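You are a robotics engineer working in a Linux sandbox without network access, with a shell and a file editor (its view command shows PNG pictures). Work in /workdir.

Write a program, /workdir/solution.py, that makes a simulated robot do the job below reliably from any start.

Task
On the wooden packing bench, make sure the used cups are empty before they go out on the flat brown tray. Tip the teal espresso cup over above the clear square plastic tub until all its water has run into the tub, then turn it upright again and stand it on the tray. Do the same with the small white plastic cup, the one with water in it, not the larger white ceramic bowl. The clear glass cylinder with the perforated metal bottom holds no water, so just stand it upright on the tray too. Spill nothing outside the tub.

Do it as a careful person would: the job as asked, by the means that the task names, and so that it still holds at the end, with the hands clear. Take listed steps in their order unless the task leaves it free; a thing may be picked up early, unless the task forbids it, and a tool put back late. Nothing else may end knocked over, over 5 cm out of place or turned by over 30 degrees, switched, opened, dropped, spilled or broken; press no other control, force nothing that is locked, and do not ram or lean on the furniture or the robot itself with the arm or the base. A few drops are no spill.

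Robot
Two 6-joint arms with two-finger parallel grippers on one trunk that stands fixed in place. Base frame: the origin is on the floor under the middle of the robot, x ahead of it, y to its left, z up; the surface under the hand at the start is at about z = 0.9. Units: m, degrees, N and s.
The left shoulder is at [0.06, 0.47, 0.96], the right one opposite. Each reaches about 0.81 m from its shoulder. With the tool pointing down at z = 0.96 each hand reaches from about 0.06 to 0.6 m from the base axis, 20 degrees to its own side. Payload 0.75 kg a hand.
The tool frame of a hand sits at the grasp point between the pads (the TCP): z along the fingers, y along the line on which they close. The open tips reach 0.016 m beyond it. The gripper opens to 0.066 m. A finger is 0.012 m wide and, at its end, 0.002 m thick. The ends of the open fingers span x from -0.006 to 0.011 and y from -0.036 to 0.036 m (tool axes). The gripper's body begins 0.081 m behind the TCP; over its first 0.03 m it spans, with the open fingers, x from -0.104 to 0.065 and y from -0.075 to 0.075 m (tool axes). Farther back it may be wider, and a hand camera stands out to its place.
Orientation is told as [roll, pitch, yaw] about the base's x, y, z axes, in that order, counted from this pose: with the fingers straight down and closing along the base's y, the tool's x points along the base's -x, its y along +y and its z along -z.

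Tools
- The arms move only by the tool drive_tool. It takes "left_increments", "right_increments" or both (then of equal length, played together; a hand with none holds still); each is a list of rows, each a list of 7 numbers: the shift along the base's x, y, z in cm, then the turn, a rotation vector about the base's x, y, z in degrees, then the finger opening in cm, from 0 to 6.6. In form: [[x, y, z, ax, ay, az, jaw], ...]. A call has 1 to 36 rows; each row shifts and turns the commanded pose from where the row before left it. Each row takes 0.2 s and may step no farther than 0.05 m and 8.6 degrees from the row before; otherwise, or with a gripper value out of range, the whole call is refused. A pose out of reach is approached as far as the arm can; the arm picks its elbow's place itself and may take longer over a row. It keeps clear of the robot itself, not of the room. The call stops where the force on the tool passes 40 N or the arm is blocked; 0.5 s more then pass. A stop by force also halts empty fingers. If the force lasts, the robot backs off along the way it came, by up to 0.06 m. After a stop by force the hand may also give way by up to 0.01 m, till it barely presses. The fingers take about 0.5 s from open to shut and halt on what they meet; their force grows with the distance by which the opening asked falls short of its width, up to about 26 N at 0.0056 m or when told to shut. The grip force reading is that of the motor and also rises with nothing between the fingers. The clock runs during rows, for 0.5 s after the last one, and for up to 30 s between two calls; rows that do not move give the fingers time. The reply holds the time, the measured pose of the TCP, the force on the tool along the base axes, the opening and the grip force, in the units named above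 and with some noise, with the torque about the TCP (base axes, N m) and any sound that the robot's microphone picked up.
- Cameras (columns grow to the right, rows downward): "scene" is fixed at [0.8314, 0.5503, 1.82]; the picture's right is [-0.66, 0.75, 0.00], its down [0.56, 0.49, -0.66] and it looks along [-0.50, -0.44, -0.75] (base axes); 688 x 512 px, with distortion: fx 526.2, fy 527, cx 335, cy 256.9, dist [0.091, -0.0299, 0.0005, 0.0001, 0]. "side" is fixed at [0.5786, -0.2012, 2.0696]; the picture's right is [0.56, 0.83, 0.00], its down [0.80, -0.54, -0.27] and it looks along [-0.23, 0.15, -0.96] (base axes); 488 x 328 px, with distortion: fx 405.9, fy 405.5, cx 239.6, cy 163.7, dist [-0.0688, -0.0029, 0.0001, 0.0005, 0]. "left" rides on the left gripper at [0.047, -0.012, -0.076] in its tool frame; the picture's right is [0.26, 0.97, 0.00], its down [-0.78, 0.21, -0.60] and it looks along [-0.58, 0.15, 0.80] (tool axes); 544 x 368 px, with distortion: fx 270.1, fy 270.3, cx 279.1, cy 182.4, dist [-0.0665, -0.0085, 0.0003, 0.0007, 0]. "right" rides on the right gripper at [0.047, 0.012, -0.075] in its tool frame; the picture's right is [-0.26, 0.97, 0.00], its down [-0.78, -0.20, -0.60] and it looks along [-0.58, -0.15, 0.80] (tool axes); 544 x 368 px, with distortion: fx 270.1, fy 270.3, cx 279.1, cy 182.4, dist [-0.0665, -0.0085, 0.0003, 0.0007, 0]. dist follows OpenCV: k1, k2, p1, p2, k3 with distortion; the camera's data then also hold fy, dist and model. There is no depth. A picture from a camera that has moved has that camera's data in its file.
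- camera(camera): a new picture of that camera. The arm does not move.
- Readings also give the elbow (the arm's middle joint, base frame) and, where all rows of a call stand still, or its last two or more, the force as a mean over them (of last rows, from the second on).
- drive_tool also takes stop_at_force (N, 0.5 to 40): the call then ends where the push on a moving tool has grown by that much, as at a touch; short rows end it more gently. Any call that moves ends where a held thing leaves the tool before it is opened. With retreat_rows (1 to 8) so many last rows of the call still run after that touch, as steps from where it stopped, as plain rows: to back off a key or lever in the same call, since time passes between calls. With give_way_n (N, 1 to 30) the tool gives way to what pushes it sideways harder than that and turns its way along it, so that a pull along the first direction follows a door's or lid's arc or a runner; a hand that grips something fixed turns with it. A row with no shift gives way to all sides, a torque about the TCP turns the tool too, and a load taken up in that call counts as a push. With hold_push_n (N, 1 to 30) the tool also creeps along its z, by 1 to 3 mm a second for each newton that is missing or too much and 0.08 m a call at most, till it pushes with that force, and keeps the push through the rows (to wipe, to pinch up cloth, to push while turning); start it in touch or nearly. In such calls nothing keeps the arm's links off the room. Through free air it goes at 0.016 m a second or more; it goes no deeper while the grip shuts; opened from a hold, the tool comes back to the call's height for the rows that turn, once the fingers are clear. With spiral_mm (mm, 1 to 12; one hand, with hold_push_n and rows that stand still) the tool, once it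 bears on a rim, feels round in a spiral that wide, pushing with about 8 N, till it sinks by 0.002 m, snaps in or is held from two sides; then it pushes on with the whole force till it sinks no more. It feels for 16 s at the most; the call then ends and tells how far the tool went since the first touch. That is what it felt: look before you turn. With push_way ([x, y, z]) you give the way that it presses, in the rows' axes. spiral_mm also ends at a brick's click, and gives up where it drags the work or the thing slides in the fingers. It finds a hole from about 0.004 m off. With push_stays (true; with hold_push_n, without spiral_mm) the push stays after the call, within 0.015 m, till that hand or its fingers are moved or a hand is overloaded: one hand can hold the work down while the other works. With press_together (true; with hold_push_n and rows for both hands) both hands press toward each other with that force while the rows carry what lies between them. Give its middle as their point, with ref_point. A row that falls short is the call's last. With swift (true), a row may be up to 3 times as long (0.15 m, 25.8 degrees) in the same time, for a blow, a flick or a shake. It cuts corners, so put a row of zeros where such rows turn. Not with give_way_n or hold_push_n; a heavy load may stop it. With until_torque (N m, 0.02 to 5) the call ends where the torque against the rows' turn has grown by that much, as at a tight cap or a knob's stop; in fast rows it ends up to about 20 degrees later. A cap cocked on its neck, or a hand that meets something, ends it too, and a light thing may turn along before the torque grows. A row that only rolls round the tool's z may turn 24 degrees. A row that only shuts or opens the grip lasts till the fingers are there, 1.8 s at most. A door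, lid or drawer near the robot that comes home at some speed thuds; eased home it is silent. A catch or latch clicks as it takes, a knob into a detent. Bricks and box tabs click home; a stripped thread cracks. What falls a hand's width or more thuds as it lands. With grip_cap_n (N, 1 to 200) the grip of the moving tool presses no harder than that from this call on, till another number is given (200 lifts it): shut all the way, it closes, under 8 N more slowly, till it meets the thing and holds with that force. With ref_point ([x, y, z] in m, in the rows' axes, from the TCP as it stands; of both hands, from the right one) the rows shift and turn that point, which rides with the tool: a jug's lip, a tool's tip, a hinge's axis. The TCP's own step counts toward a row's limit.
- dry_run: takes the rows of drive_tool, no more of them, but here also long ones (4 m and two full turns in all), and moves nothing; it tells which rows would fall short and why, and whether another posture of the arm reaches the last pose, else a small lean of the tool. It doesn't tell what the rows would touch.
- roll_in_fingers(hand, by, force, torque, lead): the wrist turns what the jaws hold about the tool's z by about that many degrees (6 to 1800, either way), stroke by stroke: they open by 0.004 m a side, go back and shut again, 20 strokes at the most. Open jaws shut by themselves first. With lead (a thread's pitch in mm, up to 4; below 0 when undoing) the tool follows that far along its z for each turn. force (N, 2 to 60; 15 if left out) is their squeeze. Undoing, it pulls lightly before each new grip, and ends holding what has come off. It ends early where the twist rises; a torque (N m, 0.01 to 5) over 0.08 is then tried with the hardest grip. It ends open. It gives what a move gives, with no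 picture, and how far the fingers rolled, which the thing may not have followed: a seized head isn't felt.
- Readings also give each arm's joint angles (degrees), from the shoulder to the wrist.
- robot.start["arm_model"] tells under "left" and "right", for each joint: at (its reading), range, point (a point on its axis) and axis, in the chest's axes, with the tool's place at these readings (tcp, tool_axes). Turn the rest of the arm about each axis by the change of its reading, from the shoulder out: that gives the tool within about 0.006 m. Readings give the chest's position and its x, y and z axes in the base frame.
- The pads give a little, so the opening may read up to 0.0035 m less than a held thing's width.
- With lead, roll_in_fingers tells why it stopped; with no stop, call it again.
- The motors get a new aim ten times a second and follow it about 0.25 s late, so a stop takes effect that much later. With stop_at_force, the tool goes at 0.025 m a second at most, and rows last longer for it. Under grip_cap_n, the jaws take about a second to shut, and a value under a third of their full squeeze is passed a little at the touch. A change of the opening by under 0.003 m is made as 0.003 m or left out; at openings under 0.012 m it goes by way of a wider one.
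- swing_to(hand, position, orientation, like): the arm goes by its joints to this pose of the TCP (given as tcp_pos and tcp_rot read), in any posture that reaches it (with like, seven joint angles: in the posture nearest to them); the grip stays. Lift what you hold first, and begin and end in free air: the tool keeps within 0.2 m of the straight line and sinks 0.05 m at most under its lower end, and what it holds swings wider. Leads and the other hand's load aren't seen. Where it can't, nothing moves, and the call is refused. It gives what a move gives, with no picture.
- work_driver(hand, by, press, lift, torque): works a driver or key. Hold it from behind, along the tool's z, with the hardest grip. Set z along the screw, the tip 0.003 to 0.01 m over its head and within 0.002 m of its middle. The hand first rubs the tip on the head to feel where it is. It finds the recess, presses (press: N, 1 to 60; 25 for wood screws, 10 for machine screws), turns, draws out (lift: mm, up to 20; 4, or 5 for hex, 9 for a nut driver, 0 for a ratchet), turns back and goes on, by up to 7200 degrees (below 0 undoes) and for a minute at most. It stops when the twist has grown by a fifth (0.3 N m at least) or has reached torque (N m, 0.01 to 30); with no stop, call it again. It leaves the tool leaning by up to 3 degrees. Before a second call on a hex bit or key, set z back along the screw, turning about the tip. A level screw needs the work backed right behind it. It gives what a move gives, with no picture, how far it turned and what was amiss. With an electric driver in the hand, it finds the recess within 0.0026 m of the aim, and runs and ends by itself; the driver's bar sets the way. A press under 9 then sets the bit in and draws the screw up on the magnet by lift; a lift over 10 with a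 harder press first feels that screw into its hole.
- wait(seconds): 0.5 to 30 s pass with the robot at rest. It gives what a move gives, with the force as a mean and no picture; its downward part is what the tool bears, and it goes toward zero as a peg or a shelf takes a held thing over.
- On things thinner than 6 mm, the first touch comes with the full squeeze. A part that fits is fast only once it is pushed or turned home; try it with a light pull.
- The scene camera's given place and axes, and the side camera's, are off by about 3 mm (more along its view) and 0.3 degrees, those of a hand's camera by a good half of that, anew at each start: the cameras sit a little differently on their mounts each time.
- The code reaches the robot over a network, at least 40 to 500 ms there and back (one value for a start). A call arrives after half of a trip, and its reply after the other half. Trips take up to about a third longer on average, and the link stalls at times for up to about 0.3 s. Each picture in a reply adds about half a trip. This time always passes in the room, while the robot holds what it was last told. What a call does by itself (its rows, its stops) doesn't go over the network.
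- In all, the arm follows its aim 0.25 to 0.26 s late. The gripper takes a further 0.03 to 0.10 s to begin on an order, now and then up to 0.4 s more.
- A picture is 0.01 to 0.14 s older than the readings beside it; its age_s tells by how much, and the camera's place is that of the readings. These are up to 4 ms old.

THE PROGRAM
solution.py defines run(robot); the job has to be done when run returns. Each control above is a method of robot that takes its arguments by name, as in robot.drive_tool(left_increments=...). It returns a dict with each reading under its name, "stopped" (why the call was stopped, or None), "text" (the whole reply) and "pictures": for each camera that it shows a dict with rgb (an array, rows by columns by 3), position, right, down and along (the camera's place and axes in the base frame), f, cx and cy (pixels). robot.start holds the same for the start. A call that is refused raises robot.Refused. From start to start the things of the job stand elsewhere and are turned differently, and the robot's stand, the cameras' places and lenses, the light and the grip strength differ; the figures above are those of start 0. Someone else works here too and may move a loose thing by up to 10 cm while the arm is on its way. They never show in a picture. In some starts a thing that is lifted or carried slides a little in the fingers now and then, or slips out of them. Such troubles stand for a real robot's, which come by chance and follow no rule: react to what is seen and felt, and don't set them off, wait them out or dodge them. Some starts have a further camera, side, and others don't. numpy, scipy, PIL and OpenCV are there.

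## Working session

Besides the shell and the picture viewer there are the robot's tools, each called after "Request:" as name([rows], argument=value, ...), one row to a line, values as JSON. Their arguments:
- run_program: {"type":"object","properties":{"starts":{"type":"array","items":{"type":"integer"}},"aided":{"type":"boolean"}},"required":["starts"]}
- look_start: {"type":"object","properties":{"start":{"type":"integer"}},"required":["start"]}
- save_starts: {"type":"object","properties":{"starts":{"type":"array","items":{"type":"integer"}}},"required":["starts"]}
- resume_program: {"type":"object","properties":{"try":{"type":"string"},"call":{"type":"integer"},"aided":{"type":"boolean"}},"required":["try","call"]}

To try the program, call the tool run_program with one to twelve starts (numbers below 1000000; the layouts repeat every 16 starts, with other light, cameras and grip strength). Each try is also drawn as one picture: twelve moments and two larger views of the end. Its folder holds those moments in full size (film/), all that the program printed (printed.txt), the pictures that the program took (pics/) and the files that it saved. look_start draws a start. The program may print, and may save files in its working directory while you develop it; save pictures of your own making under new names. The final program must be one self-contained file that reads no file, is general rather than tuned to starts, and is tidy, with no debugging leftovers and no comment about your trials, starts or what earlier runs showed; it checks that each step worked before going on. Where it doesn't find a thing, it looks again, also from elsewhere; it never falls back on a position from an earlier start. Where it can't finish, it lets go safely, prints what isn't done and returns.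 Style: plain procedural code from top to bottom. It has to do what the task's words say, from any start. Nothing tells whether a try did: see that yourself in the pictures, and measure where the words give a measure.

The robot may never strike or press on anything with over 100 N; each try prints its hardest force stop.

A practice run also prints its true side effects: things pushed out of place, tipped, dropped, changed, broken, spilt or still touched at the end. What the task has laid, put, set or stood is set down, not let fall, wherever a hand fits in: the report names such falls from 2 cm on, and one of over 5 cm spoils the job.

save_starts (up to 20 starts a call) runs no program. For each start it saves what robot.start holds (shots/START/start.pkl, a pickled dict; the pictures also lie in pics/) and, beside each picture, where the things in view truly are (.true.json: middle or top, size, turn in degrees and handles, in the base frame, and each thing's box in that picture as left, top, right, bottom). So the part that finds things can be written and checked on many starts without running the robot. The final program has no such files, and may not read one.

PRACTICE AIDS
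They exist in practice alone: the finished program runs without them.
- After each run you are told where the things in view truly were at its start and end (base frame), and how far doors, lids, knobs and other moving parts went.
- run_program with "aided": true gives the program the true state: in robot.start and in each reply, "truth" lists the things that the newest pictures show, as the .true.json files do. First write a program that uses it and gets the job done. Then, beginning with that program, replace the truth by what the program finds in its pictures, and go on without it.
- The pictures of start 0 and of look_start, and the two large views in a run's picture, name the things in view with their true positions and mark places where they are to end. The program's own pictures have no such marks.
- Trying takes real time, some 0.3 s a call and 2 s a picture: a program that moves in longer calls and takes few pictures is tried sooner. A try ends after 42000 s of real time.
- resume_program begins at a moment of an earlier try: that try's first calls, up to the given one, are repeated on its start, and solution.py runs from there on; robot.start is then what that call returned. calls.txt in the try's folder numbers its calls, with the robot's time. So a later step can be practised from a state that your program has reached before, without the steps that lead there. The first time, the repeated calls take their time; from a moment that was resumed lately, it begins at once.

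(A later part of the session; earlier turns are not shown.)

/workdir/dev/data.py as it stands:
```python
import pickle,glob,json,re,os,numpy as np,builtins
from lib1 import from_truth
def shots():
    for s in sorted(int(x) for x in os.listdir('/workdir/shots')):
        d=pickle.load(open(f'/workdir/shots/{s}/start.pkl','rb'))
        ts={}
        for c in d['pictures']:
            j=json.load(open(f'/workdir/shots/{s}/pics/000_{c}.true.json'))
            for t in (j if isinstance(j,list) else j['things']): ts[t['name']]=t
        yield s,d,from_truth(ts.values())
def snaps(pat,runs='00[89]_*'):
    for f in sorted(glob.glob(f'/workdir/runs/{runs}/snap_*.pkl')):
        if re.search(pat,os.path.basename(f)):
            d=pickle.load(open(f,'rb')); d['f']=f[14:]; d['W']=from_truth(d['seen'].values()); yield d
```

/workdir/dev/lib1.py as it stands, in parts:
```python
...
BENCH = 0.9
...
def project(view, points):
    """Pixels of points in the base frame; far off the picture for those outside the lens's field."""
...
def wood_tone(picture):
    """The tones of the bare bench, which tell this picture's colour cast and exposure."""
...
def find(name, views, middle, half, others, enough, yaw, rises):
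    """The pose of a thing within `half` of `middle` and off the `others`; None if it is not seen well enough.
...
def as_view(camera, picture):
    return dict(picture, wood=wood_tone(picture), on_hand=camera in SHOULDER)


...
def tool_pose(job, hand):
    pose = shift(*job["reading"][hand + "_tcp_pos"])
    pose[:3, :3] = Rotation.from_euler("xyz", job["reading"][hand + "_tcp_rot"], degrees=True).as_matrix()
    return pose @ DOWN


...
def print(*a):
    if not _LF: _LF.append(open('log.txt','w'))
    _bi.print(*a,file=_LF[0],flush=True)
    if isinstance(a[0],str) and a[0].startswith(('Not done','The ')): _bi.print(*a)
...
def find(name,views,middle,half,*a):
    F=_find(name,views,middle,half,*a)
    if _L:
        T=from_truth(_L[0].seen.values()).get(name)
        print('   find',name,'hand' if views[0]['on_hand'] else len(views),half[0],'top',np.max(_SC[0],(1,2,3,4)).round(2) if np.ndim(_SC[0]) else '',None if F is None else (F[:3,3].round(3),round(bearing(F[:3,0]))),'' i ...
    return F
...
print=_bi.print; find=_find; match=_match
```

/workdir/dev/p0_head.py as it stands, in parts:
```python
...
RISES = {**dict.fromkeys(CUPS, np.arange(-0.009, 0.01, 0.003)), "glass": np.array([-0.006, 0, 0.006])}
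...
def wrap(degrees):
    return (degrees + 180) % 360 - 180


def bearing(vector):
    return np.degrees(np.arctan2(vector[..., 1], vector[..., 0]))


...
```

```bash
cd /workdir/dev; cat sl.py; python3 sl.py '016*'; python3 sl.py '014*'; ls ../runs | tail -30
```

```text
# how the held vessel shifts in the hand from call to call: true rim middle in the read tool frame
from data import *
from lib1 import *
import sys
KEY={'esp':'espresso cup','whi':'powder measure|scoop cup','gla':'grounds cylinder'}
for R in sorted(glob.glob(f'/workdir/runs/{sys.argv[1]}'),key=lambda r:(int(r.split('start')[1]),r)):
    if not os.path.exists(R+'/moves.pkl'): continue
    M=pickle.load(open(R+'/moves.pkl','rb')); line={}
    for m in M:
        h='left' if 'left_increments' in m['k'] else 'right'; r=m['r']; n=m['tag'][:3]
        if n not in KEY: continue
        g=r[h+'_finger_gap']
        if g>.012: continue
        t=[t for t in r.get('truth') or [] if re.match(KEY[n],t['name'])]
        T=tool_pose({'reading':r},h); s=f"g{g*1e3:.1f}"
        if t: s+=f"/dz{(T[2,3]-t[0]['centre'][2])*1e3:.0f}/t{t[0]['tilt']}" if t[0]['tilt']<45 else f"/T{t[0]['tilt']}"
        line.setdefault(n,[]).append(s+('!' if r['stopped'] else ''))
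    print(os.path.basename(R).replace('_start',':'),' | '.join(n[0]+' '+' '.join(v[:6]) for n,v in line.items()))
016:6 e g5.1/dz19/t6 g5.1/dz26/t4 g4.8/T111 g4.8/dz25/t2 | w g3.0/dz29/t0 g2.8/dz31/t2 g2.8/T115 g2.8/dz28/t4 | g g2.3/dz31/t2 g2.3/dz29/t1
016:7 e g5.5/dz28/t9 g5.5/dz34/t7 g5.5/T113 g5.3/dz28/t10 | w g5.3/dz18/t3 g5.1/dz14/t5 g4.8/T107 g4.6/dz20/t3 | g g4.4/dz28/t4 g4.4/dz29/t4
016:10 e g4.0/dz30/t7 g4.0/dz25/t4 g3.8/T109 g3.8/dz27/t5 | w g4.9/dz18/t3 g4.9/dz14/t4 g4.9/T110 g4.9/dz19/t3 | g g2.3/dz33/t2 g2.3/dz34/t2
016:12 e g6.2/dz27/t3 g0.0/dz72/t0! g5.5/dz28/t2 g5.5/dz24/t3 g5.5/T110 g4.7/dz24/t5 | w g6.6/dz15/t1 g5.9/dz15/t3 g5.9/T111 g5.9/dz14/t3 | g g0.0/dz31/t0 g2.7/dz26/t7 g2.7/dz28/t6
016:18 e g7.2/dz17/t4 g6.5/dz30/t1 g6.0/T111 g6.0/dz28/t5 | w g6.0/dz13/t7 g6.0/dz7/t7 g6.0/T108 g6.0/dz16/t6 | g g3.1/dz38/t1 g2.9/dz38/t2
016:23 e g5.7/dz38/t5 g4.6/dz48/t4 g0.0/dz73/t0! | w g1.6/dz32/t0 g1.9/dz24/t0 g1.6/dz24/t6 g1.6/dz28/t6 g1.6/dz29/t7 g1.6/dz30/t7 | g g2.2/dz29/t2 g2.2/dz30/t1
016:112 e g5.7/dz28/t6 g4.7/dz22/t11 g4.2/T102 g3.6/dz30/t11 | w g5.3/dz22/t2 g5.3/dz23/t3 g5.3/T112 g5.3/dz22/t3 | g g4.0/dz30/t3 g4.0/dz30/t2
016:113 e g4.5/dz35/t4 g4.5/dz37/t2 g4.5/T110 g3.5/dz37/t5 | g g2.5/dz30/t1 g2.5/dz29/t1
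016:124 e g6.2/dz27/t3 g5.6/dz24/t5 g5.6/T108 g5.6/dz23/t7 | w g4.2/dz18/t3 g3.6/dz20/t5 g3.4/T112 g2.8/dz20/t6 | g g4.5/dz28/t6 g4.5/dz29/t7
016:125 e g4.1/dz32/t1 g4.1/dz29/t4 g3.7/T110 g3.7/dz31/t2 g3.7/dz30/t2 | w g5.4/dz23/t0 g5.4/dz20/t2 g5.4/T112 g5.4/dz22/t1 | g g4.1/dz32/t4 g3.7/dz32/t3
016:126 e g5.3/dz22/t3 g4.7/dz22/t6 g4.7/T109 g4.7/dz25/t5 | w g5.7/dz20/t3 g4.2/dz17/t17 g4.2/T97 g4.0/dz19/t16 | g g2.5/dz26/t3 g2.5/dz27/t3
016:127 e g6.3/dz27/t4 g6.2/dz28/t3 g6.0/T110 g6.0/dz32/t2 | w g5.3/dz23/t0 g4.8/dz26/t4 g4.8/T114 g4.8/dz26/t6 | g g2.6/dz42/t0 g2.3/dz43/t3
014:96 e g5.0/dz20/t8 g4.3/dz26/t6 g4.2/T103 g3.7/dz26/t7 | w g5.8/dz18/t1 g5.8/dz19/t2 g5.8/T107 g5.8/dz20/t2 | g g2.2/dz31/t3 g2.2/dz31/t2
014:97 e g5.8/dz31/t0 g5.8/dz32/t2 g5.8/T107 g5.4/dz32/t0 | w g4.1/dz19/t4 g3.7/dz20/t4 g3.7/T104 g3.7/dz21/t2 | g g2.4/dz30/t2 g2.4/dz30/t2
014:98 e g7.0/dz18/t3 g6.6/dz30/t4 g6.6/T110 g6.5/dz28/t3 | w g4.4/dz13/t1 g3.9/dz21/t4 g3.7/T111 g3.7/dz18/t4 | g g4.1/dz39/t0 g3.7/dz42/t4
014:99 e g3.7/dz33/t2 g3.6/dz32/t3 g3.5/T103 g3.5/dz35/t1 | w g3.6/dz17/t4 g3.5/dz16/t5 g3.5/T103 g2.0/dz20/t7 | g g2.2/dz30/t0 g2.2/dz43/t1
014:100 e g7.6/dz15/t6 g6.0/dz18/t11 g6.0/T95 g5.6/dz13/t19 | w g5.8/dz4/t3 g5.6/dz6/t1 g5.6/T104 g5.6/dz5/t2 | g g4.4/dz26/t5 g4.4/dz26/t4
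014:101 e g3.6/dz30/t4 g4.0/dz28/t4 g3.6/T102 g3.6/dz28/t4 | w g4.7/dz16/t7 g4.3/dz19/t3 g4.3/T104 g4.3/dz18/t4 | g g4.3/dz30/t2 g4.3/dz30/t3
014:102 e g5.9/dz22/t1 g5.9/dz29/t4 g5.9/T110 g5.9/dz28/t3 | w g3.0/dz23/t1 g2.0/dz27/t5 g2.0/T111 g1.7/dz23/t7 | g g2.3/dz30/t4 g2.3/dz29/t3
014:103 e g5.7/dz38/t4 g5.7/dz42/t3 g5.6/T103 g5.6/dz37/t5 | w g6.2/dz17/t2 g5.7/dz15/t5 g5.5/T102 g3.4/dz24/t14 | g g2.5/dz29/t1 g2.4/dz29/t1
014:104 e g6.2/dz28/t4 g6.2/dz30/t4 g6.2/T107 g6.2/dz31/t0 | w g6.8/dz16/t1 g5.9/dz13/t7 g5.3/T97 g5.3/dz19/t10 | g g4.0/dz36/t0 g4.0/dz37/t2
014:105 e g7.0/dz20/t2 g6.7/dz23/t0 g6.7/T104 g6.7/dz18/t3 | w g7.6/dz7/t3 g6.7/dz9/t6 g6.7/T103 g6.5/dz5/t6 | g g3.0/dz30/t2 g3.0/dz30/t2
014:106 e g3.6/dz32/t6 g3.6/dz35/t5 g3.4/T103 g3.4/dz34/t3 | w g4.7/dz14/t3 g4.7/dz12/t4 g4.7/T103 g4.7/dz18/t3 | g g2.1/dz33/t2 g2.1/dz33/t2
014:107 e g5.6/dz26/t4 g5.2/dz33/t1 g5.2/T106 g5.0/dz27/t4 | w g10.6/dz6/t4 g4.0/dz16/t2 g4.0/dz11/t4 g3.8/T103 g3.8/dz15/t2 | g g2.8/dz28/t4 g2.8/dz28/t4
013_start3
013_start9
014_start100
014_start101
014_start102
014_start103
014_start104
014_start105
014_start106
014_start107
014_start96
014_start97
014_start98
014_start99
015_start108
015_start109
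015_start110
015_start111
016_start10
016_start112
016_start113
016_start12
016_start124
016_start125
016_start126
016_start127
016_start18
016_start23
016_start6
016_start7
```

```bash
cd /workdir/runs/016_start113; ls | head -80; grep -n "find" log.txt | head -60
```

```text
calls.txt
film
film.png
log.txt
moves.pkl
pics
printed.txt
snap_002_scene_search.pkl
snap_003_left_search.pkl
snap_004_right_search.pkl
snap_006_scene_search.pkl
snap_007_left_search.pkl
snap_008_right_search.pkl
snap_010_scene_search.pkl
snap_011_left_search.pkl
snap_012_right_search.pkl
snap_014_scene_search.pkl
snap_015_left_search.pkl
snap_016_right_search.pkl
snap_018_scene_search.pkl
snap_019_left_search.pkl
snap_020_right_search.pkl
snap_022_scene_search.pkl
snap_023_left_search.pkl
snap_024_right_search.pkl
snap_027_right_esp-closein.pkl
snap_029_right_esp-closein.pkl
snap_031_right_esp-closein.pkl
snap_033_right_esp-closein.pkl
snap_035_right_esp-closein.pkl
snap_037_right_esp-closein.pkl
snap_038_scene_esp-closein-search.pkl
snap_040_right_esp-closein.pkl
snap_042_right_esp-closein.pkl
snap_043_scene_esp-closein.pkl
snap_046_scene_esp-pour.pkl
snap_049_scene_esp-stand.pkl
snap_051_right_esp-stand-setdown.pkl
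snap_054_left_gla-closein.pkl
snap_057_scene_gla-stand.pkl
snap_059_left_gla-stand-setdown.pkl
snap_061_scene_checktray.pkl
solution.py
2:   find tray 1 0.21 top [2.58] (array([0.485, 0.015, 0.9  ]), 0) ('err', array([ 5., -5.,  0.]), 0)
3:   find tub 1 0.21 top [1.82] (array([ 0.549, -0.27 ,  0.9  ]), 0) ('err', array([ 3., -5.,  0.]), -90)
4:   find espresso cup 3 0.21 top [1.48 0.7  1.22] (array([ 0.515, -0.49 ,  0.956]), -80) ('err', array([ 4., -7.,  0.]), 0)
5:   find white cup 3 0.21 top [0.78 0.88 0.67] None 
7:   find white cup 3 0.21 top [0.78 0.83 0.67] None 
9:   find white cup 3 0.21 top [0.77 0.79 0.8 ] None 
11:   find white cup 3 0.21 top [0.78 0.66 0.73] None 
13:   find white cup 3 0.21 top [0.79 0.62 0.63] None 
15:   find white cup 3 0.21 top [0.78 0.85 0.69] None 
17:   find white cup 3 0.21 top [0.81 0.87 0.78] None 
19:   find glass 3 0.21 top [1.83 1.9  0.41] (array([0.458, 0.374, 0.985]), 0) ('err', array([-2.,  0., -0.]), -91)
22:   find espresso cup hand 0.035 top [1.86] (array([ 0.508, -0.48 ,  0.962]), -130) ('err', array([-3.,  3.,  6.]), -50)
24:   find espresso cup hand 0.035 top [1.12] (array([ 0.505, -0.492,  0.965]), -80) ('err', array([ -6., -10.,   9.]), 0)
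26:   find espresso cup hand 0.035 top [1.39] (array([ 0.505, -0.477,  0.962]), -160) ('err', array([-6.,  5.,  6.]), -80)
28:   find espresso cup hand 0.035 top [1.1] (array([ 0.508, -0.485,  0.959]), -75) ('err', array([-3., -2.,  3.]), 5)
30:   find espresso cup hand 0.035 top [1.52] (array([ 0.503, -0.477,  0.965]), -150) ('err', array([-8.,  5.,  9.]), -70)
32:   find espresso cup hand 0.035 top [0.83] None 
33:   find espresso cup 2 0.13 top [1.52 0.81] (array([ 0.514, -0.49 ,  0.956]), -130) ('err', array([ 4., -7.,  0.]), -50)
35:   find espresso cup hand 0.035 top [0.87] (array([ 0.507, -0.492,  0.962]), -80) ('err', array([ -4., -10.,   6.]), 0)
37:   find espresso cup hand 0.035 top [1.01] (array([ 0.504, -0.485,  0.965]), -75) ('err', array([-6., -2.,  9.]), 5)
38:   find tub 1 0.13 top [1.84] (array([ 0.549, -0.27 ,  0.9  ]), 0) ('err', array([ 3., -5.,  0.]), -90)
44:   find tub 1 0.13 top [1.69] (array([ 0.549, -0.27 ,  0.9  ]), 0) ('err', array([ 3., -5.,  0.]), -90)
49:   find tray 1 0.13 top [2.32] (array([0.485, 0.015, 0.9  ]), 0) ('err', array([ 5., -5.,  0.]), 0)
52:   find espresso cup hand 0.035 top [2.07] (array([ 0.431, -0.082,  0.962]), -65) ('err', array([-2.,  5.,  2.]), 2)
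55:   find glass hand 0.035 top [1.61] (array([0.458, 0.377, 0.979]), 0) ('err', array([-2.,  3., -6.]), -91)
59:   find tray 1 0.13 top [2.22] (array([0.48 , 0.015, 0.9  ]), 0) ('err', array([ 0., -5.,  0.]), 0)
62:   find glass hand 0.035 top [1.26] (array([0.431, 0.109, 0.979]), -59) ('err', array([  3.,   5., -10.]), -91)
64:   find tray 1 0.13 top [2.35] (array([0.485, 0.015, 0.9  ]), 0) ('err', array([ 5., -5.,  0.]), 0)
65:   find espresso cup 1 0.03 top [1.92] (array([ 0.434, -0.097,  0.956]), -65) ('err', array([  0., -10.,  -4.]), 2)
66:   find glass 1 0.03 top [1.95] (array([0.428, 0.097, 0.985]), 0) ('err', array([ 0., -7., -4.]), -32)
67:   find tray 1 0.13 top [2.35] (array([0.485, 0.015, 0.9  ]), 0) ('err', array([ 5., -5.,  0.]), 0)
68:   find espresso cup 1 0.03 top [1.92] (array([ 0.434, -0.097,  0.956]), -65) ('err', array([  0., -10.,  -4.]), 2)
69:   find glass 1 0.03 top [1.95] (array([0.428, 0.097, 0.985]), 0) ('err', array([ 0., -7., -4.]), -32)
```

```bash
cd /workdir/dev; cat > o1.py <<'E'
import pickle,numpy as np,cv2
from PIL import Image
R='/workdir/runs/016_start113/'
fs=['snap_008_right_search','snap_016_right_search','snap_027_right_esp-closein','snap_029_right_esp-closein','snap_031_right_esp-closein','snap_042_right_esp-closein']
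ims=[pickle.load(open(R+f+'.pkl','rb'))['pic']['rgb'] for f in fs]
Image.fromarray(np.vstack([np.hstack(ims[:3]),np.hstack(ims[3:])])).save('m1.png')
d=pickle.load(open(R+'snap_002_scene_search.pkl','rb')); Image.fromarray(d['pic']['rgb']).resize((1376,1024),Image.LANCZOS).save('m2.png')
E
python3 o1.py; cat train.py; cat gl.py
```

```text
from data import *
from lib1 import *
import sys,time
PL={"espresso cup":[(0.056,0.029,0.029),(0.004,0.022,0.022)],"white cup":[(0.045,0.031,0.031),(0.004,0.024,0.024)],"glass":[(0.085,0.034,0.034),(0.004,0.034,0.034)],
"tub":[(0.095,TUB_HALF,TUB_CORNER),(0.003,TUB_FOOT_HALF,TUB_CORNER)],"tray":[(0.014,TRAY_HALF,0.02)]}
TERMS=[('line','on'),('edge','on'),('wood','in'),('wood','round'),('misty','in'),('white','in'),('white','round'),('grey','in'),('teal','in'),('teal','on'),('brown','in'),('brown','round'),('lilac','in'),('lilac','on'),('lilac','round'),('white','on'),('grey','on')]
def feats(n,v,grid,yaw,dz=0):
    CELL=CELLS[n]
    rows,cols=(fft.fftfreq(s,1/s)*CELL for s in grid.shape[:2]); t=((rows[:,None]+1j*cols)*np.exp(-1j*np.radians(yaw)))[None]
    out=[]
    for h,half,c in PL[n]:
        M=layers(v,grid,BENCH+h+dz); d=box_distance(np.stack([t.real,t.imag],-1),half,c)/CELL
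        for l,r in TERMS: out.append(fft.ifft2(fft.fft2(M[l].astype('c8'))*fft.fft2(stencil(l,r,d)[0]).conj()).real)
    return np.stack(out,-1)
def mkgrid(c,hx,hy,CELL=.0025):
    nx,ny=(fft.next_fast_len(int(2*h/CELL)) for h in(hx,hy))
    return np.stack(np.meshgrid((np.arange(nx)-nx//2)*CELL+c[0],(np.arange(ny)-ny//2)*CELL+c[1],indexing='ij'),-1)
def V(p): return dict(p,wood=wood_tone(p))
def masked(d):
    v=as_view(d['cam'],d['pic'])
    if d['cam']=='right' and d.get('extra') and d['r']['right_finger_gap']<.01:
        C=tool_pose({'reading':d['r']},'right')@np.linalg.inv(d['extra']['hold']); o=outline(d['extra']['name'])
        o=(o-o.mean(0))*1.25+o.mean(0)
        v['rgb']=cv2.fillConvexPoly(v['rgb'].copy(),cv2.convexHull(np.stack(project(v,apply(C,o)),-1).astype('i4')),0)
    return v
def inview(v,p,m=0):
    u,w=project(v,p); return m<u<v['rgb'].shape[1]-m and m<w<v['rgb'].shape[0]-m
def cases(n):
    for s,d,W in shots():
        for c in('scene','side','left','right'):
            if n in W and (c=='scene' or s<32) and inview(d['pictures'][c],W[n][:3,3],10) and c not in SHOULDER: yield f'{s}{c}',V(d['pictures'][c]),W,None,.022
    pat={'espresso cup':'right_esp(far|near|left)|(scene|side)_final','white cup':'right_whi(far|near|left)|(scene|side)_final','glass':'left_gl.*(far|near|left)|(scene|side)_final','tub':'(scene|side)_(tubhover|tublow|entry|whinear)','tray':'(scene|side)_(g|tra)?above'}[n]
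    for d in snaps(pat,RUNS):
        if int(d['f'][:3])<8 or n not in d['W'] or (n in VESSELS and [t for k,t in d['seen'].items() if k==n][0]['tilt']>10): continue
        yield d['f'][1:-4].replace('/snap','').replace('start',''),masked(d),d['W'],d['W'][n][:2,3],.022
RUNS='0[01][3-9]_*'
if __name__=='__main__':
  n=sys.argv[1]; D=[]
  for tag,v,W,c,tol in cases(n):
    g=mkgrid((.45,0),.36+.08*(n=='tray'),.8,CELLS[n]) if c is None else mkgrid(c,*[.13+np.max(PL[n][0][1])+.02]*2,CELLS[n])
    d=np.linalg.norm(g-W[n][:2,3],axis=-1); dz=0
    if v.get('on_hand'):
        Z_=np.arange(-20,17,4)/1e3; dz=Z_[(match(n,[v],g,np.zeros(1),Z_)[0,:,0]*(d<.025)).max((1,2)).argmax()]
    F=feats(n,v,g,bearing(W[n][:3,0]),dz)
    if v.get('on_hand'): F[...,len(TERMS):]=F[...,len(TERMS):]
    ok=(np.min([np.linalg.norm(g-S[:2],axis=-1) for S in SHOULDER.values()],0)<.68)&(g[...,0]>.24)&(g[...,0]<.68)&(abs(g[...,1])<.66) if c is None else d<.13
    if n!='espresso cup' and n in VESSELS and 'espresso cup' in W: ok&=np.linalg.norm(g-W['espresso cup'][:2,3],axis=-1)>.05
    if n=='glass' and 'white cup' in W: ok&=np.linalg.norm(g-W['white cup'][:2,3],axis=-1)>.05
    neg=ok&(d>.035)
    k=F[...,0]+F[...,1]+F[...,-len(TERMS)]+F[...,1-len(TERMS)]; k=k+(F[...,[4,5,9,10]].sum(-1) if n!='tray' else F[...,10])*.3
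    neg&=(k>np.percentile(k[neg],85))|(np.random.rand(*k.shape)<.02)
    D.append((tag,F[d<tol].astype('f2'),(g-W[n][:2,3])[d<tol].astype('f4'),F[neg].astype('f2'),g[neg].astype('f4')))
  pickle.dump(D,open(f'/tmp/F_{n[:3]}.pkl','wb'))
from train import *
cams=sys.argv[1].split(','); E={n:[] for n in LOOKS}; t=time.time()
for s,d,W in shots():
    if len(sys.argv)>2 and s not in map(int,sys.argv[2:]): continue
    vs=[as_view(c,d['pictures'][c]) for c in cams]; T={}
    for n in LOOKS:
        F=find(n,vs if n in VESSELS else [v for v in vs if not v['on_hand']],(.45,0),(.21,.66),T,1.,None,(0.,))
        if F is None: print(s,n,'not found'); continue
        T[n]=F; e=(F-W[n])[:2,3]*1e3; per={'tray':180,'tub':90,'espresso cup':360}.get(n)
        a=(bearing(F[:3,0])-bearing(W[n][:3,0])+per/2)%per-per/2 if per else 0
        E[n].append([np.linalg.norm(e),abs(a)])
        if np.linalg.norm(e)>20 or abs(a)>(15 if per==360 else 6): print(s,n,e.round(),round(a),F[:2,3].round(2))
print(cams,'%.0fs'%(time.time()-t))
for n in E: print(' ',n,len(E[n]),np.percentile(E[n],[50,90,100],axis=0).T.round().tolist())
```

View /workdir/dev/m1.png

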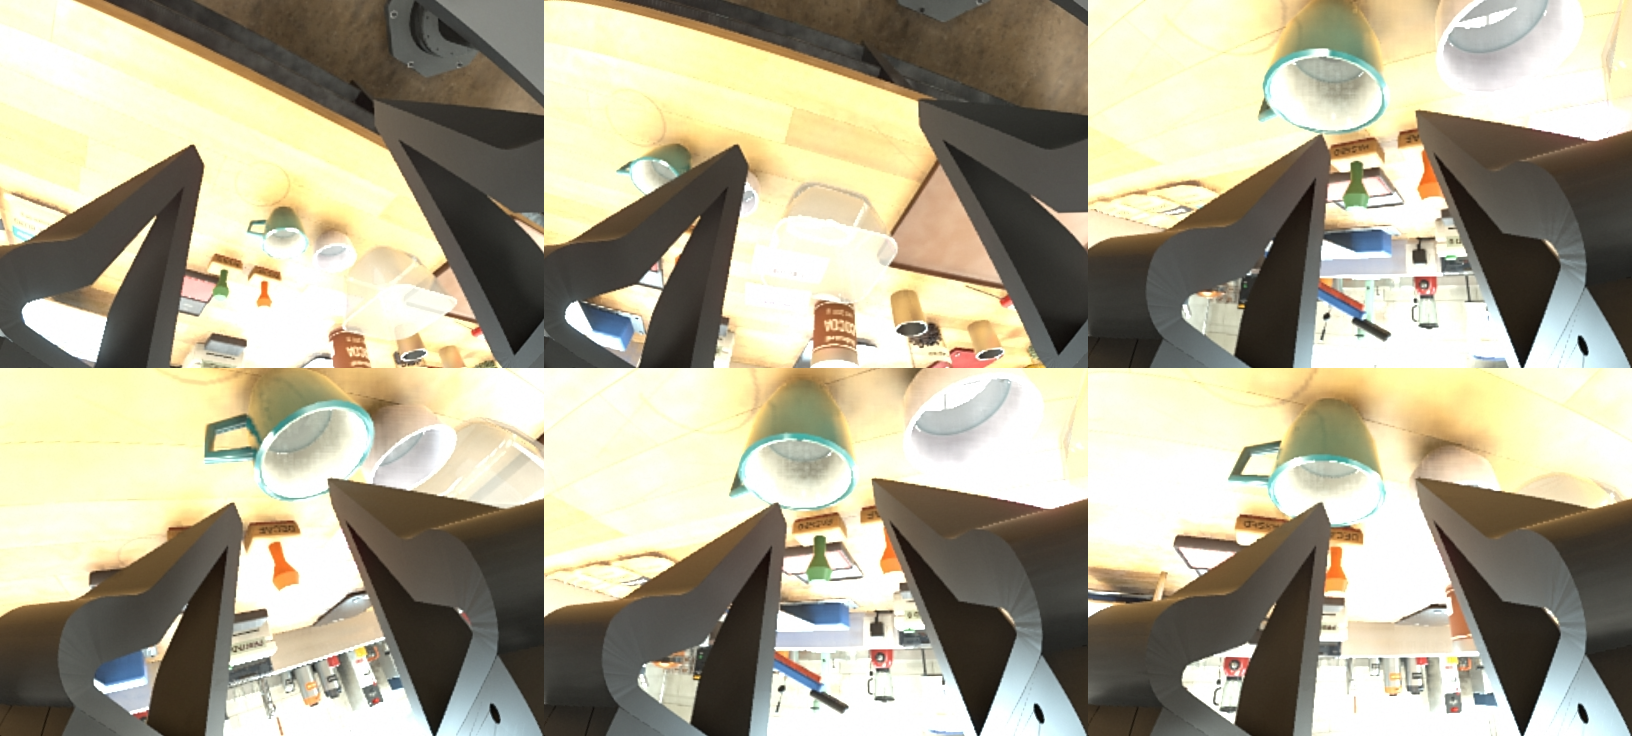

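```bash
cd /workdir/dev; cat > o2.py <<'E'
from data import *
from lib1 import *
def clipf(p):
    pts=np.stack(np.meshgrid(np.arange(0.28,0.62,0.01),np.arange(-0.7,0.7,0.01),[BENCH]),-1)[:,:,0]
    s=cv2.remap(p['rgb'],*project(p,pts),cv2.INTER_NEAREST).reshape(-1,3); s=s[s.max(1)>110]
    return np.median(s,0),(s[:,0]>=250).mean(),(s[:,1]>=250).mean(),(s[:,2]>=250).mean()
for s,d,W in shots():
    print(s,' | '.join(f"{c[:2]} {clipf(d['pictures'][c])[0].astype(int)} {clipf(d['pictures'][c])[1]:.1f} {clipf(d['pictures'][c])[2]:.1f}" for c in('scene','left','right')))
print()
for d in snaps('right_(whi|esp)-closein','01[3-9]*'):
    if d['cam']=='right':
        c=clipf(d['pic']); print(d['f'][:40],c[0],np.round(c[1:],2),wood_tone(d['pic']))
E
python3 o2.py | awk 'NR<=57 || /whi/ || /113/' | cut -c1-130
```

```text
0 sc [225 162  95] 0.2 0.0 | le [202 151  95] 0.0 0.0 | ri [242 191 120] 0.3 0.0
1 sc [203 160 113] 0.0 0.0 | le [205 163 120] 0.0 0.0 | ri [221 180 132] 0.0 0.0
2 sc [206 161 110] 0.0 0.0 | le [250 200 139] 0.5 0.0 | ri [219 175 124] 0.0 0.0
3 sc [195 165 113] 0.0 0.0 | le [246 198 139] 0.4 0.0 | ri [233 186 127] 0.1 0.0
4 sc [220 175 113] 0.0 0.0 | le [239 218 164] 0.0 0.0 | ri [254 217 154] 0.7 0.0
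5 sc [215 167 107] 0.1 0.0 | le [209 159 106] 0.0 0.0 | ri [211 175 122] 0.0 0.0
6 sc [211 166 110] 0.0 0.0 | le [240 186 127] 0.3 0.0 | ri [197 166 116] 0.0 0.0
7 sc [202 155 100] 0.0 0.0 | le [216 166 108] 0.0 0.0 | ri [239 189 123] 0.1 0.0
8 sc [214 164 106] 0.1 0.0 | le [230 174 114] 0.1 0.0 | ri [202 158 107] 0.0 0.0
9 sc [188 152 105] 0.0 0.0 | le [254 222 167] 0.7 0.1 | ri [199 168 124] 0.0 0.0
10 sc [228 182 125] 0.0 0.0 | le [255 204 137] 0.8 0.0 | ri [205 170 126] 0.0 0.0
11 sc [211 170 127] 0.0 0.0 | le [212 169 122] 0.0 0.0 | ri [217 178 127] 0.0 0.0
12 sc [202 155 103] 0.0 0.0 | le [194 145  95] 0.0 0.0 | ri [240 189 125] 0.2 0.0
13 sc [230 181 117] 0.2 0.0 | le [254 254 215] 0.8 0.7 | ri [253 216 158] 0.6 0.0
14 sc [201 163 122] 0.0 0.0 | le [192 155 108] 0.0 0.0 | ri [214 176 124] 0.0 0.0
15 sc [229 188 128] 0.2 0.0 | le [212 174 124] 0.0 0.0 | ri [254 212 143] 0.6 0.0
16 sc [212 173 127] 0.0 0.0 | le [234 183 129] 0.2 0.0 | ri [236 209 154] 0.2 0.0
17 sc [201 161 111] 0.0 0.0 | le [254 220 154] 0.7 0.1 | ri [220 182 127] 0.0 0.0
18 sc [212 162 112] 0.0 0.0 | le [236 207 153] 0.2 0.1 | ri [237 186 126] 0.2 0.0
19 sc [211 165 117] 0.0 0.0 | le [234 189 135] 0.0 0.0 | ri [220 187 138] 0.0 0.0
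20 sc [219 178 128] 0.1 0.0 | le [251 214 160] 0.5 0.0 | ri [214 169 116] 0.0 0.0
21 sc [223 171 113] 0.0 0.0 | le [253 208 146] 0.7 0.0 | ri [223 185 130] 0.0 0.0
22 sc [227 184 134] 0.2 0.0 | le [190 153 112] 0.0 0.0 | ri [224 185 136] 0.1 0.0
23 sc [198 160 111] 0.0 0.0 | le [241 192 133] 0.4 0.0 | ri [220 176 123] 0.0 0.0
24 sc [249 204 140] 0.5 0.0 | le [232 184 123] 0.0 0.0 | ri [242 193 135] 0.4 0.0
25 sc [219 166 110] 0.0 0.0 | le [238 204 143] 0.0 0.0 | ri [243 205 143] 0.4 0.0
26 sc [220 176 120] 0.0 0.0 | le [226 178 122] 0.0 0.0 | ri [201 164 119] 0.0 0.0
27 sc [196 168 119] 0.0 0.0 | le [195 153 105] 0.0 0.0 | ri [226 191 134] 0.0 0.0
28 sc [209 165 109] 0.0 0.0 | le [245 193 139] 0.4 0.0 | ri [243 192 131] 0.3 0.0
29 sc [218 171 116] 0.0 0.0 | le [254 226 163] 0.8 0.1 | ri [229 184 129] 0.1 0.0
30 sc [200 160 109] 0.0 0.0 | le [254 204 138] 0.6 0.0 | ri [188 154 108] 0.0 0.0
31 sc [219 170 109] 0.0 0.0 | le [209 164 112] 0.0 0.0 | ri [254 216 141] 0.7 0.0
32 sc [239 192 135] 0.3 0.0 | le [235 192 142] 0.1 0.0 | ri [254 236 173] 0.8 0.1
33 sc [238 190 125] 0.4 0.0 | le [253 206 145] 0.7 0.0 | ri [225 178 119] 0.0 0.0
34 sc [203 157 100] 0.0 0.0 | le [252 210 148] 0.6 0.0 | ri [243 199 141] 0.4 0.0
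35 sc [225 184 131] 0.1 0.0 | le [247 219 165] 0.3 0.0 | ri [254 240 171] 0.8 0.4
36 sc [192 156 108] 0.0 0.0 | le [238 187 127] 0.1 0.0 | ri [236 182 127] 0.3 0.0
37 sc [238 196 143] 0.4 0.0 | le [222 209 163] 0.0 0.0 | ri [204 174 131] 0.0 0.0
38 sc [227 183 131] 0.2 0.0 | le [218 177 126] 0.0 0.0 | ri [221 187 136] 0.0 0.0
39 sc [206 167 112] 0.0 0.0 | le [211 163 110] 0.0 0.0 | ri [215 168 111] 0.0 0.0
40 sc [220 169 113] 0.0 0.0 | le [227 175 114] 0.1 0.0 | ri [220 169 111] 0.0 0.0
41 sc [170 140  97] 0.0 0.0 | le [243 191 129] 0.3 0.0 | ri [243 199 137] 0.4 0.0
42 sc [188 150 103] 0.0 0.0 | le [219 168 111] 0.0 0.0 | ri [232 191 138] 0.2 0.0
43 sc [201 159 108] 0.0 0.0 | le [220 170 115] 0.0 0.0 | ri [233 188 125] 0.1 0.0
44 sc [200 155  95] 0.0 0.0 | le [229 174 111] 0.2 0.0 | ri [199 157 100] 0.0 0.0
45 sc [190 158 107] 0.0 0.0 | le [253 222 163] 0.7 0.1 | ri [211 171 122] 0.0 0.0
46 sc [195 148  94] 0.0 0.0 | le [214 165 107] 0.0 0.0 | ri [208 161 108] 0.0 0.0
47 sc [246 198 132] 0.4 0.0 | le [241 205 145] 0.2 0.0 | ri [243 201 138] 0.0 0.0
48 sc [165 126  78] 0.0 0.0 | le [212 164 108] 0.0 0.0 | ri [219 171 107] 0.0 0.0
49 sc [193 159 108] 0.0 0.0 | le [242 194 133] 0.2 0.0 | ri [225 183 122] 0.0 0.0
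50 sc [220 169 109] 0.1 0.0 | le [246 191 129] 0.4 0.0 | ri [213 167 115] 0.0 0.0
51 sc [181 149 100] 0.0 0.0 | le [229 189 133] 0.1 0.0 | ri [226 182 127] 0.0 0.0
52 sc [188 167 117] 0.2 0.0 | le [232 195 138] 0.0 0.0 | ri [235 190 137] 0.1 0.0
53 sc [223 179 123] 0.2 0.0 | le [252 202 139] 0.6 0.0 | ri [255 216 146] 0.7 0.0
54 sc [193 155 116] 0.0 0.0 | le [207 165 116] 0.0 0.0 | ri [208 166 116] 0.0 0.0
55 sc [211 171 122] 0.0 0.0 | le [239 206 151] 0.3 0.1 | ri [237 200 133] 0.0 0.0

014_start100/snap_016_right_whi-closein. [253. 203. 143.] [0.67 0.01 0.  ] [-0.5615 -0.2302  5.5607]
014_start101/snap_016_right_whi-closein. [204. 171. 127.] [0. 0. 0.] [-0.4866 -0.1662  5.3753]
014_start102/snap_013_right_whi-closein. [254. 205. 140.] [0.61 0.   0.05] [-0.5711 -0.2076  5.5683]
014_start103/snap_016_right_whi-closein. [182. 161. 126.] [0.   0.   0.01] [-0.4895 -0.1653  5.3845]
014_start104/snap_016_right_whi-closein. [199. 161. 129.] [0.01 0.   0.  ] [-0.4879 -0.1875  5.4205]
014_start105/snap_016_right_whi-closein. [186. 166. 132.] [0. 0. 0.] [-0.5038 -0.198   5.3982]
014_start106/snap_013_right_whi-closein. [226.  190.  136.5] [0.02 0.   0.  ] [-0.4933 -0.1712  5.4596]
014_start107/snap_013_right_whi-closein. [182.  148.  113.5] [0.01 0.   0.  ] [-0.5336 -0.2032  5.3327]
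014_start107/snap_018_right_whi-closein- [184. 150. 112.] [0.01 0.   0.  ] [-0.5186 -0.2001  5.3375]
014_start107/snap_020_right_whi-closein. [171. 154. 123.] [0.02 0.   0.  ] [-0.4923 -0.1885  5.4161]
014_start96/snap_016_right_whi-closein.p [212.  169.5 115. ] [0. 0. 0.] [-0.5958 -0.2149  5.4205]
014_start97/snap_016_right_whi-closein.p [173. 145. 108.] [0. 0. 0.] [-0.6384 -0.2507  5.4293]
014_start98/snap_013_right_whi-closein.p [191. 171. 141.] [0.12 0.01 0.04] [-0.5206 -0.1918  5.4381]
014_start99/snap_013_right_whi-closein.p [254. 217. 145.] [0.72 0.01 0.01] [-0.6093 -0.2154  5.5683]
016_start10/snap_016_right_whi-closein.p [203. 174. 124.] [0. 0. 0.] [-0.4873 -0.1612  5.3423]
016_start112/snap_013_right_whi-closein. [206. 167. 119.] [0. 0. 0.] [-0.5273 -0.1932  5.3936]
016_start113/snap_027_right_esp-closein. [255. 254. 217.] [0.75 0.7  0.11] [-0.6018 -0.2465  5.468 ]
016_start113/snap_029_right_esp-closein. [254. 247. 210.] [0.6  0.45 0.14] [-0.5867 -0.1899  5.5175]
016_start113/snap_031_right_esp-closein. [255. 255. 229.] [0.78 0.76 0.14] [-0.582  -0.1902  5.491 ]
016_start113/snap_033_right_esp-closein. [255. 255. 217.] [0.78 0.71 0.15] [-0.5322 -0.1721  5.5175]
016_start113/snap_035_right_esp-closein. [255.  254.  213.5] [0.71 0.65 0.09] [-0.5748 -0.1823  5.4972]
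016_start113/snap_037_right_esp-closein. [255. 255. 248.] [0.86 0.85 0.48] [-0.8315 -0.3077  5.5235]
016_start113/snap_040_right_esp-closein. [255. 254. 229.] [0.71 0.67 0.3 ] [-0.6294 -0.2223  5.3494]
016_start113/snap_042_right_esp-closein. [255. 254. 207.] [0.7  0.6  0.17] [-0.6074 -0.194   5.5294]
016_start12/snap_021_right_whi-closein.p [206. 171. 133.] [0.2  0.   0.02] [-0.5261 -0.2061  5.4553]
016_start124/snap_013_right_whi-closein. [202. 166. 127.] [0.1  0.01 0.01] [-0.4954 -0.19    5.4116]
016_start125/snap_014_right_whi-closein. [227. 193. 136.] [0. 0. 0.] [-0.4871 -0.1549  5.4638]
016_start126/snap_016_right_whi-closein. [226. 183. 130.] [0.07 0.   0.  ] [-0.5471 -0.1991  5.4723]
016_start127/snap_016_right_whi-closein. [198.  175.  138.5] [0.02 0.   0.  ] [-0.4808 -0.1858  5.4467]
016_start18/snap_013_right_whi-closein.p [228. 180. 124.] [0.02 0.   0.  ] [-0.6223 -0.2395  5.4424]
016_start23/snap_027_right_whi-closein.p [178. 151. 125.] [0.02 0.   0.01] [-0.5527 -0.2314  5.4027]
016_start23/snap_113_right_esp-closein-s [210. 165. 121.] [0. 0. 0.] [-0.5461 -0.2254  5.3982]
016_start23/snap_135_right_whi-closein.p [166. 142. 126.] [0. 0. 0.] [-0.5496 -0.2243  5.3982]
016_start23/snap_141_right_whi-closein-s [221. 177. 125.] [0. 0. 0.] [-0.5431 -0.2243  5.4116]
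016_start23/snap_145_right_whi-closein-s [212. 167. 122.] [0. 0. 0.] [-0.5446 -0.2255  5.4027]
016_start23/snap_149_right_whi-closein-s [211. 167. 121.] [0. 0. 0.] [-0.5825 -0.2358  5.3936]
016_start23/snap_151_right_whi-closein.p [163. 139. 127.] [0. 0. 0.] [-0.5253 -0.2206  5.3471]
016_start23/snap_157_right_whi-closein-s [217. 174. 123.] [0. 0. 0.] [-0.5434 -0.2242  5.3982]
016_start23/snap_161_right_whi-closein-s [205. 161. 117.] [0. 0. 0.] [-0.5456 -0.2254  5.3706]
016_start23/snap_165_right_whi-closein-s [224. 178. 129.] [0.02 0.01 0.01] [-0.5817 -0.2347  5.4553]
016_start23/snap_167_right_whi-closein.p [191. 155. 122.] [0.01 0.   0.  ] [-0.5065 -0.2186  5.4205]
016_start23/snap_173_right_whi-closein-s [222. 177. 126.] [0. 0. 0.] [-0.5441 -0.2231  5.4161]
016_start23/snap_177_right_whi-closein-s [226. 179. 131.] [0.05 0.   0.  ] [-0.5443 -0.2254  5.4723]
016_start23/snap_181_right_whi-closein-s [221. 175. 127.] [0.01 0.   0.  ] [-0.5824 -0.2352  5.4424]
016_start23/snap_183_right_whi-closein.p [165. 141. 125.] [0. 0. 0.] [-0.5486 -0.2244  5.3845]
016_start23/snap_189_right_whi-closein-s [221. 177. 125.] [0. 0. 0.] [-0.5444 -0.2242  5.4116]
016_start23/snap_193_right_whi-closein-s [227. 179. 130.] [0.04 0.   0.  ] [-0.5445 -0.2263  5.4681]
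016_start23/snap_197_right_whi-closein-s [214. 169. 123.] [0. 0. 0.] [-0.5843 -0.2351  5.4116]
016_start23/snap_199_right_whi-closein.p [215. 166. 124.] [0. 0. 0.] [-0.5652 -0.2329  5.4027]
016_start23/snap_205_right_whi-closein-s [226. 181. 128.] [0. 0. 0.] [-0.5436 -0.2231  5.4337]
016_start23/snap_209_right_whi-closein-s [219. 173. 126.] [0. 0. 0.] [-0.5427 -0.2253  5.4337]
016_start23/snap_213_right_whi-closein-s [217. 172. 124.] [0. 0. 0.] [-0.5824 -0.2358  5.4205]
016_start23/snap_215_right_whi-closein.p [170. 147. 133.] [0. 0. 0.] [-0.5229 -0.2209  5.3936]
016_start23/snap_221_right_whi-closein-s [225. 180. 127.] [0. 0. 0.] [-0.5453 -0.2231  5.4293]
016_start23/snap_225_right_whi-closein-s [227. 179. 131.] [0.06 0.   0.  ] [-0.5416 -0.2254  5.4723]
016_start23/snap_229_right_whi-closein-s [235. 187. 136.] [0.17 0.01 0.01] [-0.581  -0.2342  5.5013]
016_start23/snap_231_right_whi-closein.p [198.5 161.5 128. ] [0.02 0.   0.01] [-0.5053 -0.219   5.4638]
016_start23/snap_237_right_whi-closein-s [228. 182. 130.] [0. 0. 0.] [-0.5423 -0.2242  5.4424]
016_start23/snap_241_right_whi-closein-s [214. 168. 123.] [0. 0. 0.] [-0.5458 -0.2254  5.4116]
016_start23/snap_245_right_whi-closein-s [210. 166. 121.] [0. 0. 0.] [-0.5849 -0.2355  5.3936]
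016_start23/snap_247_right_whi-closein.p [177. 152. 137.] [0.01 0.   0.01] [-0.5378 -0.2208  5.425 ]
016_start23/snap_253_right_whi-closein-s [232. 186. 131.] [0.01 0.   0.  ] [-0.5425 -0.221   5.4596]
016_start23/snap_257_right_whi-closein-s [207. 164. 119.] [0. 0. 0.] [-0.542  -0.2255  5.3845]
016_start23/snap_261_right_whi-closein-s [219. 173. 126.] [0.01 0.   0.  ] [-0.5828 -0.2341  5.4293]
016_start6/snap_013_right_whi-closein.pk [209. 174. 123.] [0. 0. 0.] [-0.5174 -0.1716  5.3753]
016_start7/snap_016_right_whi-closein.pk [203. 165. 119.] [0.02 0.   0.  ] [-0.6281 -0.2344  5.4381]
```

```bash
cd /workdir/dev; cat fit.py; cat hv.py | head -40; nproc; ls ../runs | wc -l; du -sh ../runs
```

```text
import sys,pickle,numpy as np
from train import PL,TERMS
from scipy.optimize import minimize
n=sys.argv[1]; l1=float(sys.argv[2]); D=pickle.load(open(f'/tmp/F_{n[:3]}.pkl','rb'))
names=[f'{"top" if i==0 else "foot"}:{l}/{r}' for i in range(len(PL[n])) for l,r in TERMS]
D=[(t,P.astype('f4'),e,N.astype('f4'),g) for t,P,e,N,g in D]
sign=np.array([{'line/on':1,'edge/on':1,'wood/in':-1,'wood/round':1,'white/round':-1,'brown/round':-1}.get(k.split(':')[1],0) for k in names])
w=np.array([1. if 'line' in k or 'edge' in k else 0 for k in names]); b=0
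def report(w,show=6):
    R=[]
    for t,P,e,N,g in D:
        p=P@w; q=N@w; R.append((p.max()-q.max(),p.max(),q.max(),t,(e[p.argmax()]*1000).round(),g[q.argmax()].round(2)))
    R.sort(key=lambda r:r[0]); 
    print('pos',np.percentile([r[1] for r in R],[0,5,25,50,100]).round(2),'neg',np.percentile([r[2] for r in R],[0,50,75,95,100]).round(2),'wrong',sum(r[0]<0 for r in R),'of',len(R))
    for r in R[:show]: print('  %.2f pos %.2f neg %.2f'%r[:3],*r[3:])
if len(sys.argv)>3:
    w=np.zeros(len(names))
    for a in sys.argv[3:]: k,v=a.split('='); w[names.index(k)]=float(v)
    report(w); sys.exit()
NEG=[]
for it in range(7):
    POS=np.array([P[(P@w).argmax()] for t,P,e,N,g in D]); NEG+= [N[(N@w).argsort()[-1:]] for t,P,e,N,g in D]; NG=np.vstack(NEG)
    def f(x):
        ww=x[:len(names)]-x[len(names):-1]; p=POS@ww+x[-1]; q=NG@ww+x[-1]
        hp=np.clip(1-p,0,None); hq=np.clip(1+q,0,None); hub=lambda h:np.where(h<1,h*h/2,h-.5)
        L=hub(hp).mean()+3*hub(hq).mean()+l1*x[:-1].sum()+l1*.2*(ww@ww)
        gp=-np.minimum(hp,1)/len(p); gq=3*np.minimum(hq,1)/len(q); gw=gp@POS+gq@NG+l1*.4*ww
        return L,np.concatenate([gw+l1,-gw+l1,[gp.sum()+gq.sum()]])
    bd=[(0,0 if s<0 else None) for s in sign]+[(0,0 if s>0 else None) for s in sign]+[(None,None)]
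    x=minimize(f,np.zeros(2*len(names)+1),jac=True,bounds=bd,method='L-BFGS-B').x; w=x[:len(names)]-x[len(names):-1]
print(n,' '.join(f'{k}={v:.2f}' for k,v in zip(names,w) if abs(v)>.02),'b',x[-1].round(2)); report(w)
from train import *
n='espresso cup'
def rep(tag,vs,W,rises=(0,),half=.035):
    vv=0
    for v in vs:
        F=find(n,[v],W[n][:2,3],(half,half),{},.7,None,rises)
        if F is not None: vv=vv+handle_votes(v,F[:3,3])
    if np.isscalar(vv): return
    g=ndimage.gaussian_filter1d(vv,1,mode='wrap'); e=abs(wrap(5*g.argmax()-bearing(W[n][:3,0])))
    return (round(float(g.max()),1),int(e),tag)
for st in('far','near','left'):
    R=[rep(d['f'][:3]+d['f'][9:11],[as_view('right',d['pic'])],d['W'],RISES[n]) for d in snaps('right_esp'+st,'0[01][239]_*')]
    print(st,sorted(r[:2] for r in R if r))
for cams in(['scene'],['scene','side'],['scene','right']):
    R=[rep(s,[as_view(c,d['pictures'][c]) for c in cams],W) for s,d,W in shots()]
    print(cams,sorted(r[:2] for r in R if r)[:25],[r for r in R if r and r[1]>20])
2
70
2.6G	../runs
```

```bash
cd /workdir/dev; cp p0_head.py p1_see.py p2_plan.py p3_move.py p4_steps.py old/; cat > ox.py <<'E'
# close looks under simulated overexposure
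from data import *
from lib1 import *
import lib1,sys,time
KEY={'esp':'espresso cup','whi':'white cup','gla':'glass'}
def expose(pic,red):
    if not red: return pic
    w=np.exp(wood_tone(pic)[2])-8
    if w>250 or (pic['rgb'][...,1]>250).mean()>.15: return None
    return dict(pic,rgb=np.clip(pic['rgb']*np.float32(red/w),0,255).astype('u1'))
def cases(k):
    cnt={}
    for d in snaps(r'(left|right)_%s-(closein|stand-setdown)\.pkl'%k,'01[3-9]_*'):
        key=(d['f'].split('/')[0],d['tag']); cnt[key]=cnt.get(key,0)+1
        if cnt[key]>(8 if '113' in key[0] else 1): continue
        n=KEY[k]
        if n not in d['W'] or np.linalg.norm(d['W'][n][:2,3]-np.array(d['r'][d['cam']+'_tcp_pos'][:2]))>.1: continue
        yield d
if __name__=='__main__':
  for k in sys.argv[1].split(','):
    n=KEY[k]; D=list(cases(k)); base={}
    for red in map(int,sys.argv[2].split(',')):
        R=[]
        for d in D:
            p=expose(d['pic'],red)
            if p is None: continue
            v=as_view(d['cam'],p); T=d['W'][n]; S=[]
            m=lib1.match
            lib1.match=lambda *a:(S.append(m(*a)),S[-1])[1]
            F=lib1.find(n,[v],T[:2,3],(.035,.035),{},.7,bearing(T[:3,0]) if k=='esp' else None,RISES[n]); lib1.match=m
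            if not red and F is not None: base[d['f']]=F
            e=np.full(3,99.) if F is None else (F-base.get(d['f'],T))[:3,3]*1e3
            R.append((S[0].max(),np.linalg.norm(e[:2]),e[2],0 if F is None or k!='esp' else abs(wrap(bearing(F[:3,0])-bearing(T[:3,0]))),d['f'][:22]))
        A=np.array([r[:4] for r in R])
        print(k,red,len(R),'score',np.percentile(A[:,0],[0,10,50]).round(2),'xy',np.percentile(A[:,1],[50,90,100]).round(),'z',np.percentile(A[:,2],[0,10,50,90,100]).round(),'yaw',np.percentile(A[:,3],[50,90,100]).round(),'n>25',(A[:,3]>25).sum())
        if not red: print('    ',[(round(float(r[0]),2),round(r[3]),r[4]) for r in R if r[0]<1.0 or r[3]>20])
E
sh mk.sh; time python3 ox.py whi,esp,gla 0,290,330,380,430
```

```text
whi 0 45 score [1.1  1.21 1.34] xy [0. 0. 0.] z [0. 0. 0. 0. 0.] yaw [0. 0. 0.] n>25 0
     []
whi 290 42 score [0.74 1.   1.28] xy [ 4.  9. 11.] z [-15. -12.  -3.   0.   3.] yaw [0. 0. 0.] n>25 0
whi 330 42 score [0.56 0.67 0.91] xy [  4. 140. 140.] z [-18.  -9.  -2.  99.  99.] yaw [0. 0. 0.] n>25 0
whi 380 42 score [0.49 0.61 0.75] xy [  8. 140. 140.] z [-18.  -9.   2.  99.  99.] yaw [0. 0. 0.] n>25 0
whi 430 42 score [0.47 0.53 0.65] xy [140. 140. 140.] z [-12.  -8.  99.  99.  99.] yaw [0. 0. 0.] n>25 0
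esp 0 54 score [0.83 1.41 1.8 ] xy [0. 0. 0.] z [0. 0. 0. 0. 0.] yaw [ 2.  7. 75.] n>25 4
     [(1.85, 45, '016_start113/snap_027_'), (1.42, 75, '016_start113/snap_031_'), (1.52, 70, '016_start113/snap_035_'), (0.83, 45, '016_start113/snap_037_'), (0.86, 0, '016_start113/snap_040_')]
esp 290 43 score [1.35 1.6  1.81] xy [0. 4. 6.] z [-3. -0.  0.  3.  3.] yaw [  2.   7. 129.] n>25 3
esp 330 43 score [1.26 1.63 1.84] xy [2. 6. 8.] z [-9. -0.  0.  3.  6.] yaw [  3.  52. 171.] n>25 5
esp 380 43 score [1.03 1.36 1.66] xy [3. 8. 8.] z [-6. -0.  0.  6.  6.] yaw [  8. 114. 169.] n>25 13
esp 430 43 score [0.82 1.02 1.37] xy [ 4.  8. 51.] z [-15.  -2.   3.   5.   9.] yaw [ 26. 147. 154.] n>25 22
gla 0 48 score [0.96 1.06 1.23] xy [0. 0. 0.] z [0. 0. 0. 0. 0.] yaw [0. 0. 0.] n>25 0
     [(0.96, 0, '014_start100/snap_037_'), (0.96, 0, '014_start101/snap_037_')]
gla 290 46 score [1.03 1.12 1.28] xy [2. 4. 6.] z [-6. -0.  0.  6.  6.] yaw [0. 0. 0.] n>25 0
gla 330 46 score [0.74 1.1  1.32] xy [ 3.  6. 26.] z [-0. -0.  0.  6. 12.] yaw [0. 0. 0.] n>25 0
gla 380 46 score [0.44 0.84 1.26] xy [  3.   6. 140.] z [-6. -0.  3.  6. 99.] yaw [0. 0. 0.] n>25 0
gla 430 46 score [0.12 0.35 1.24] xy [  4. 140. 140.] z [-6.  0.  6. 99. 99.] yaw [0. 0. 0.] n>25 0
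real	0m16.014s
user	0m19.354s
sys	0m1.425s
```

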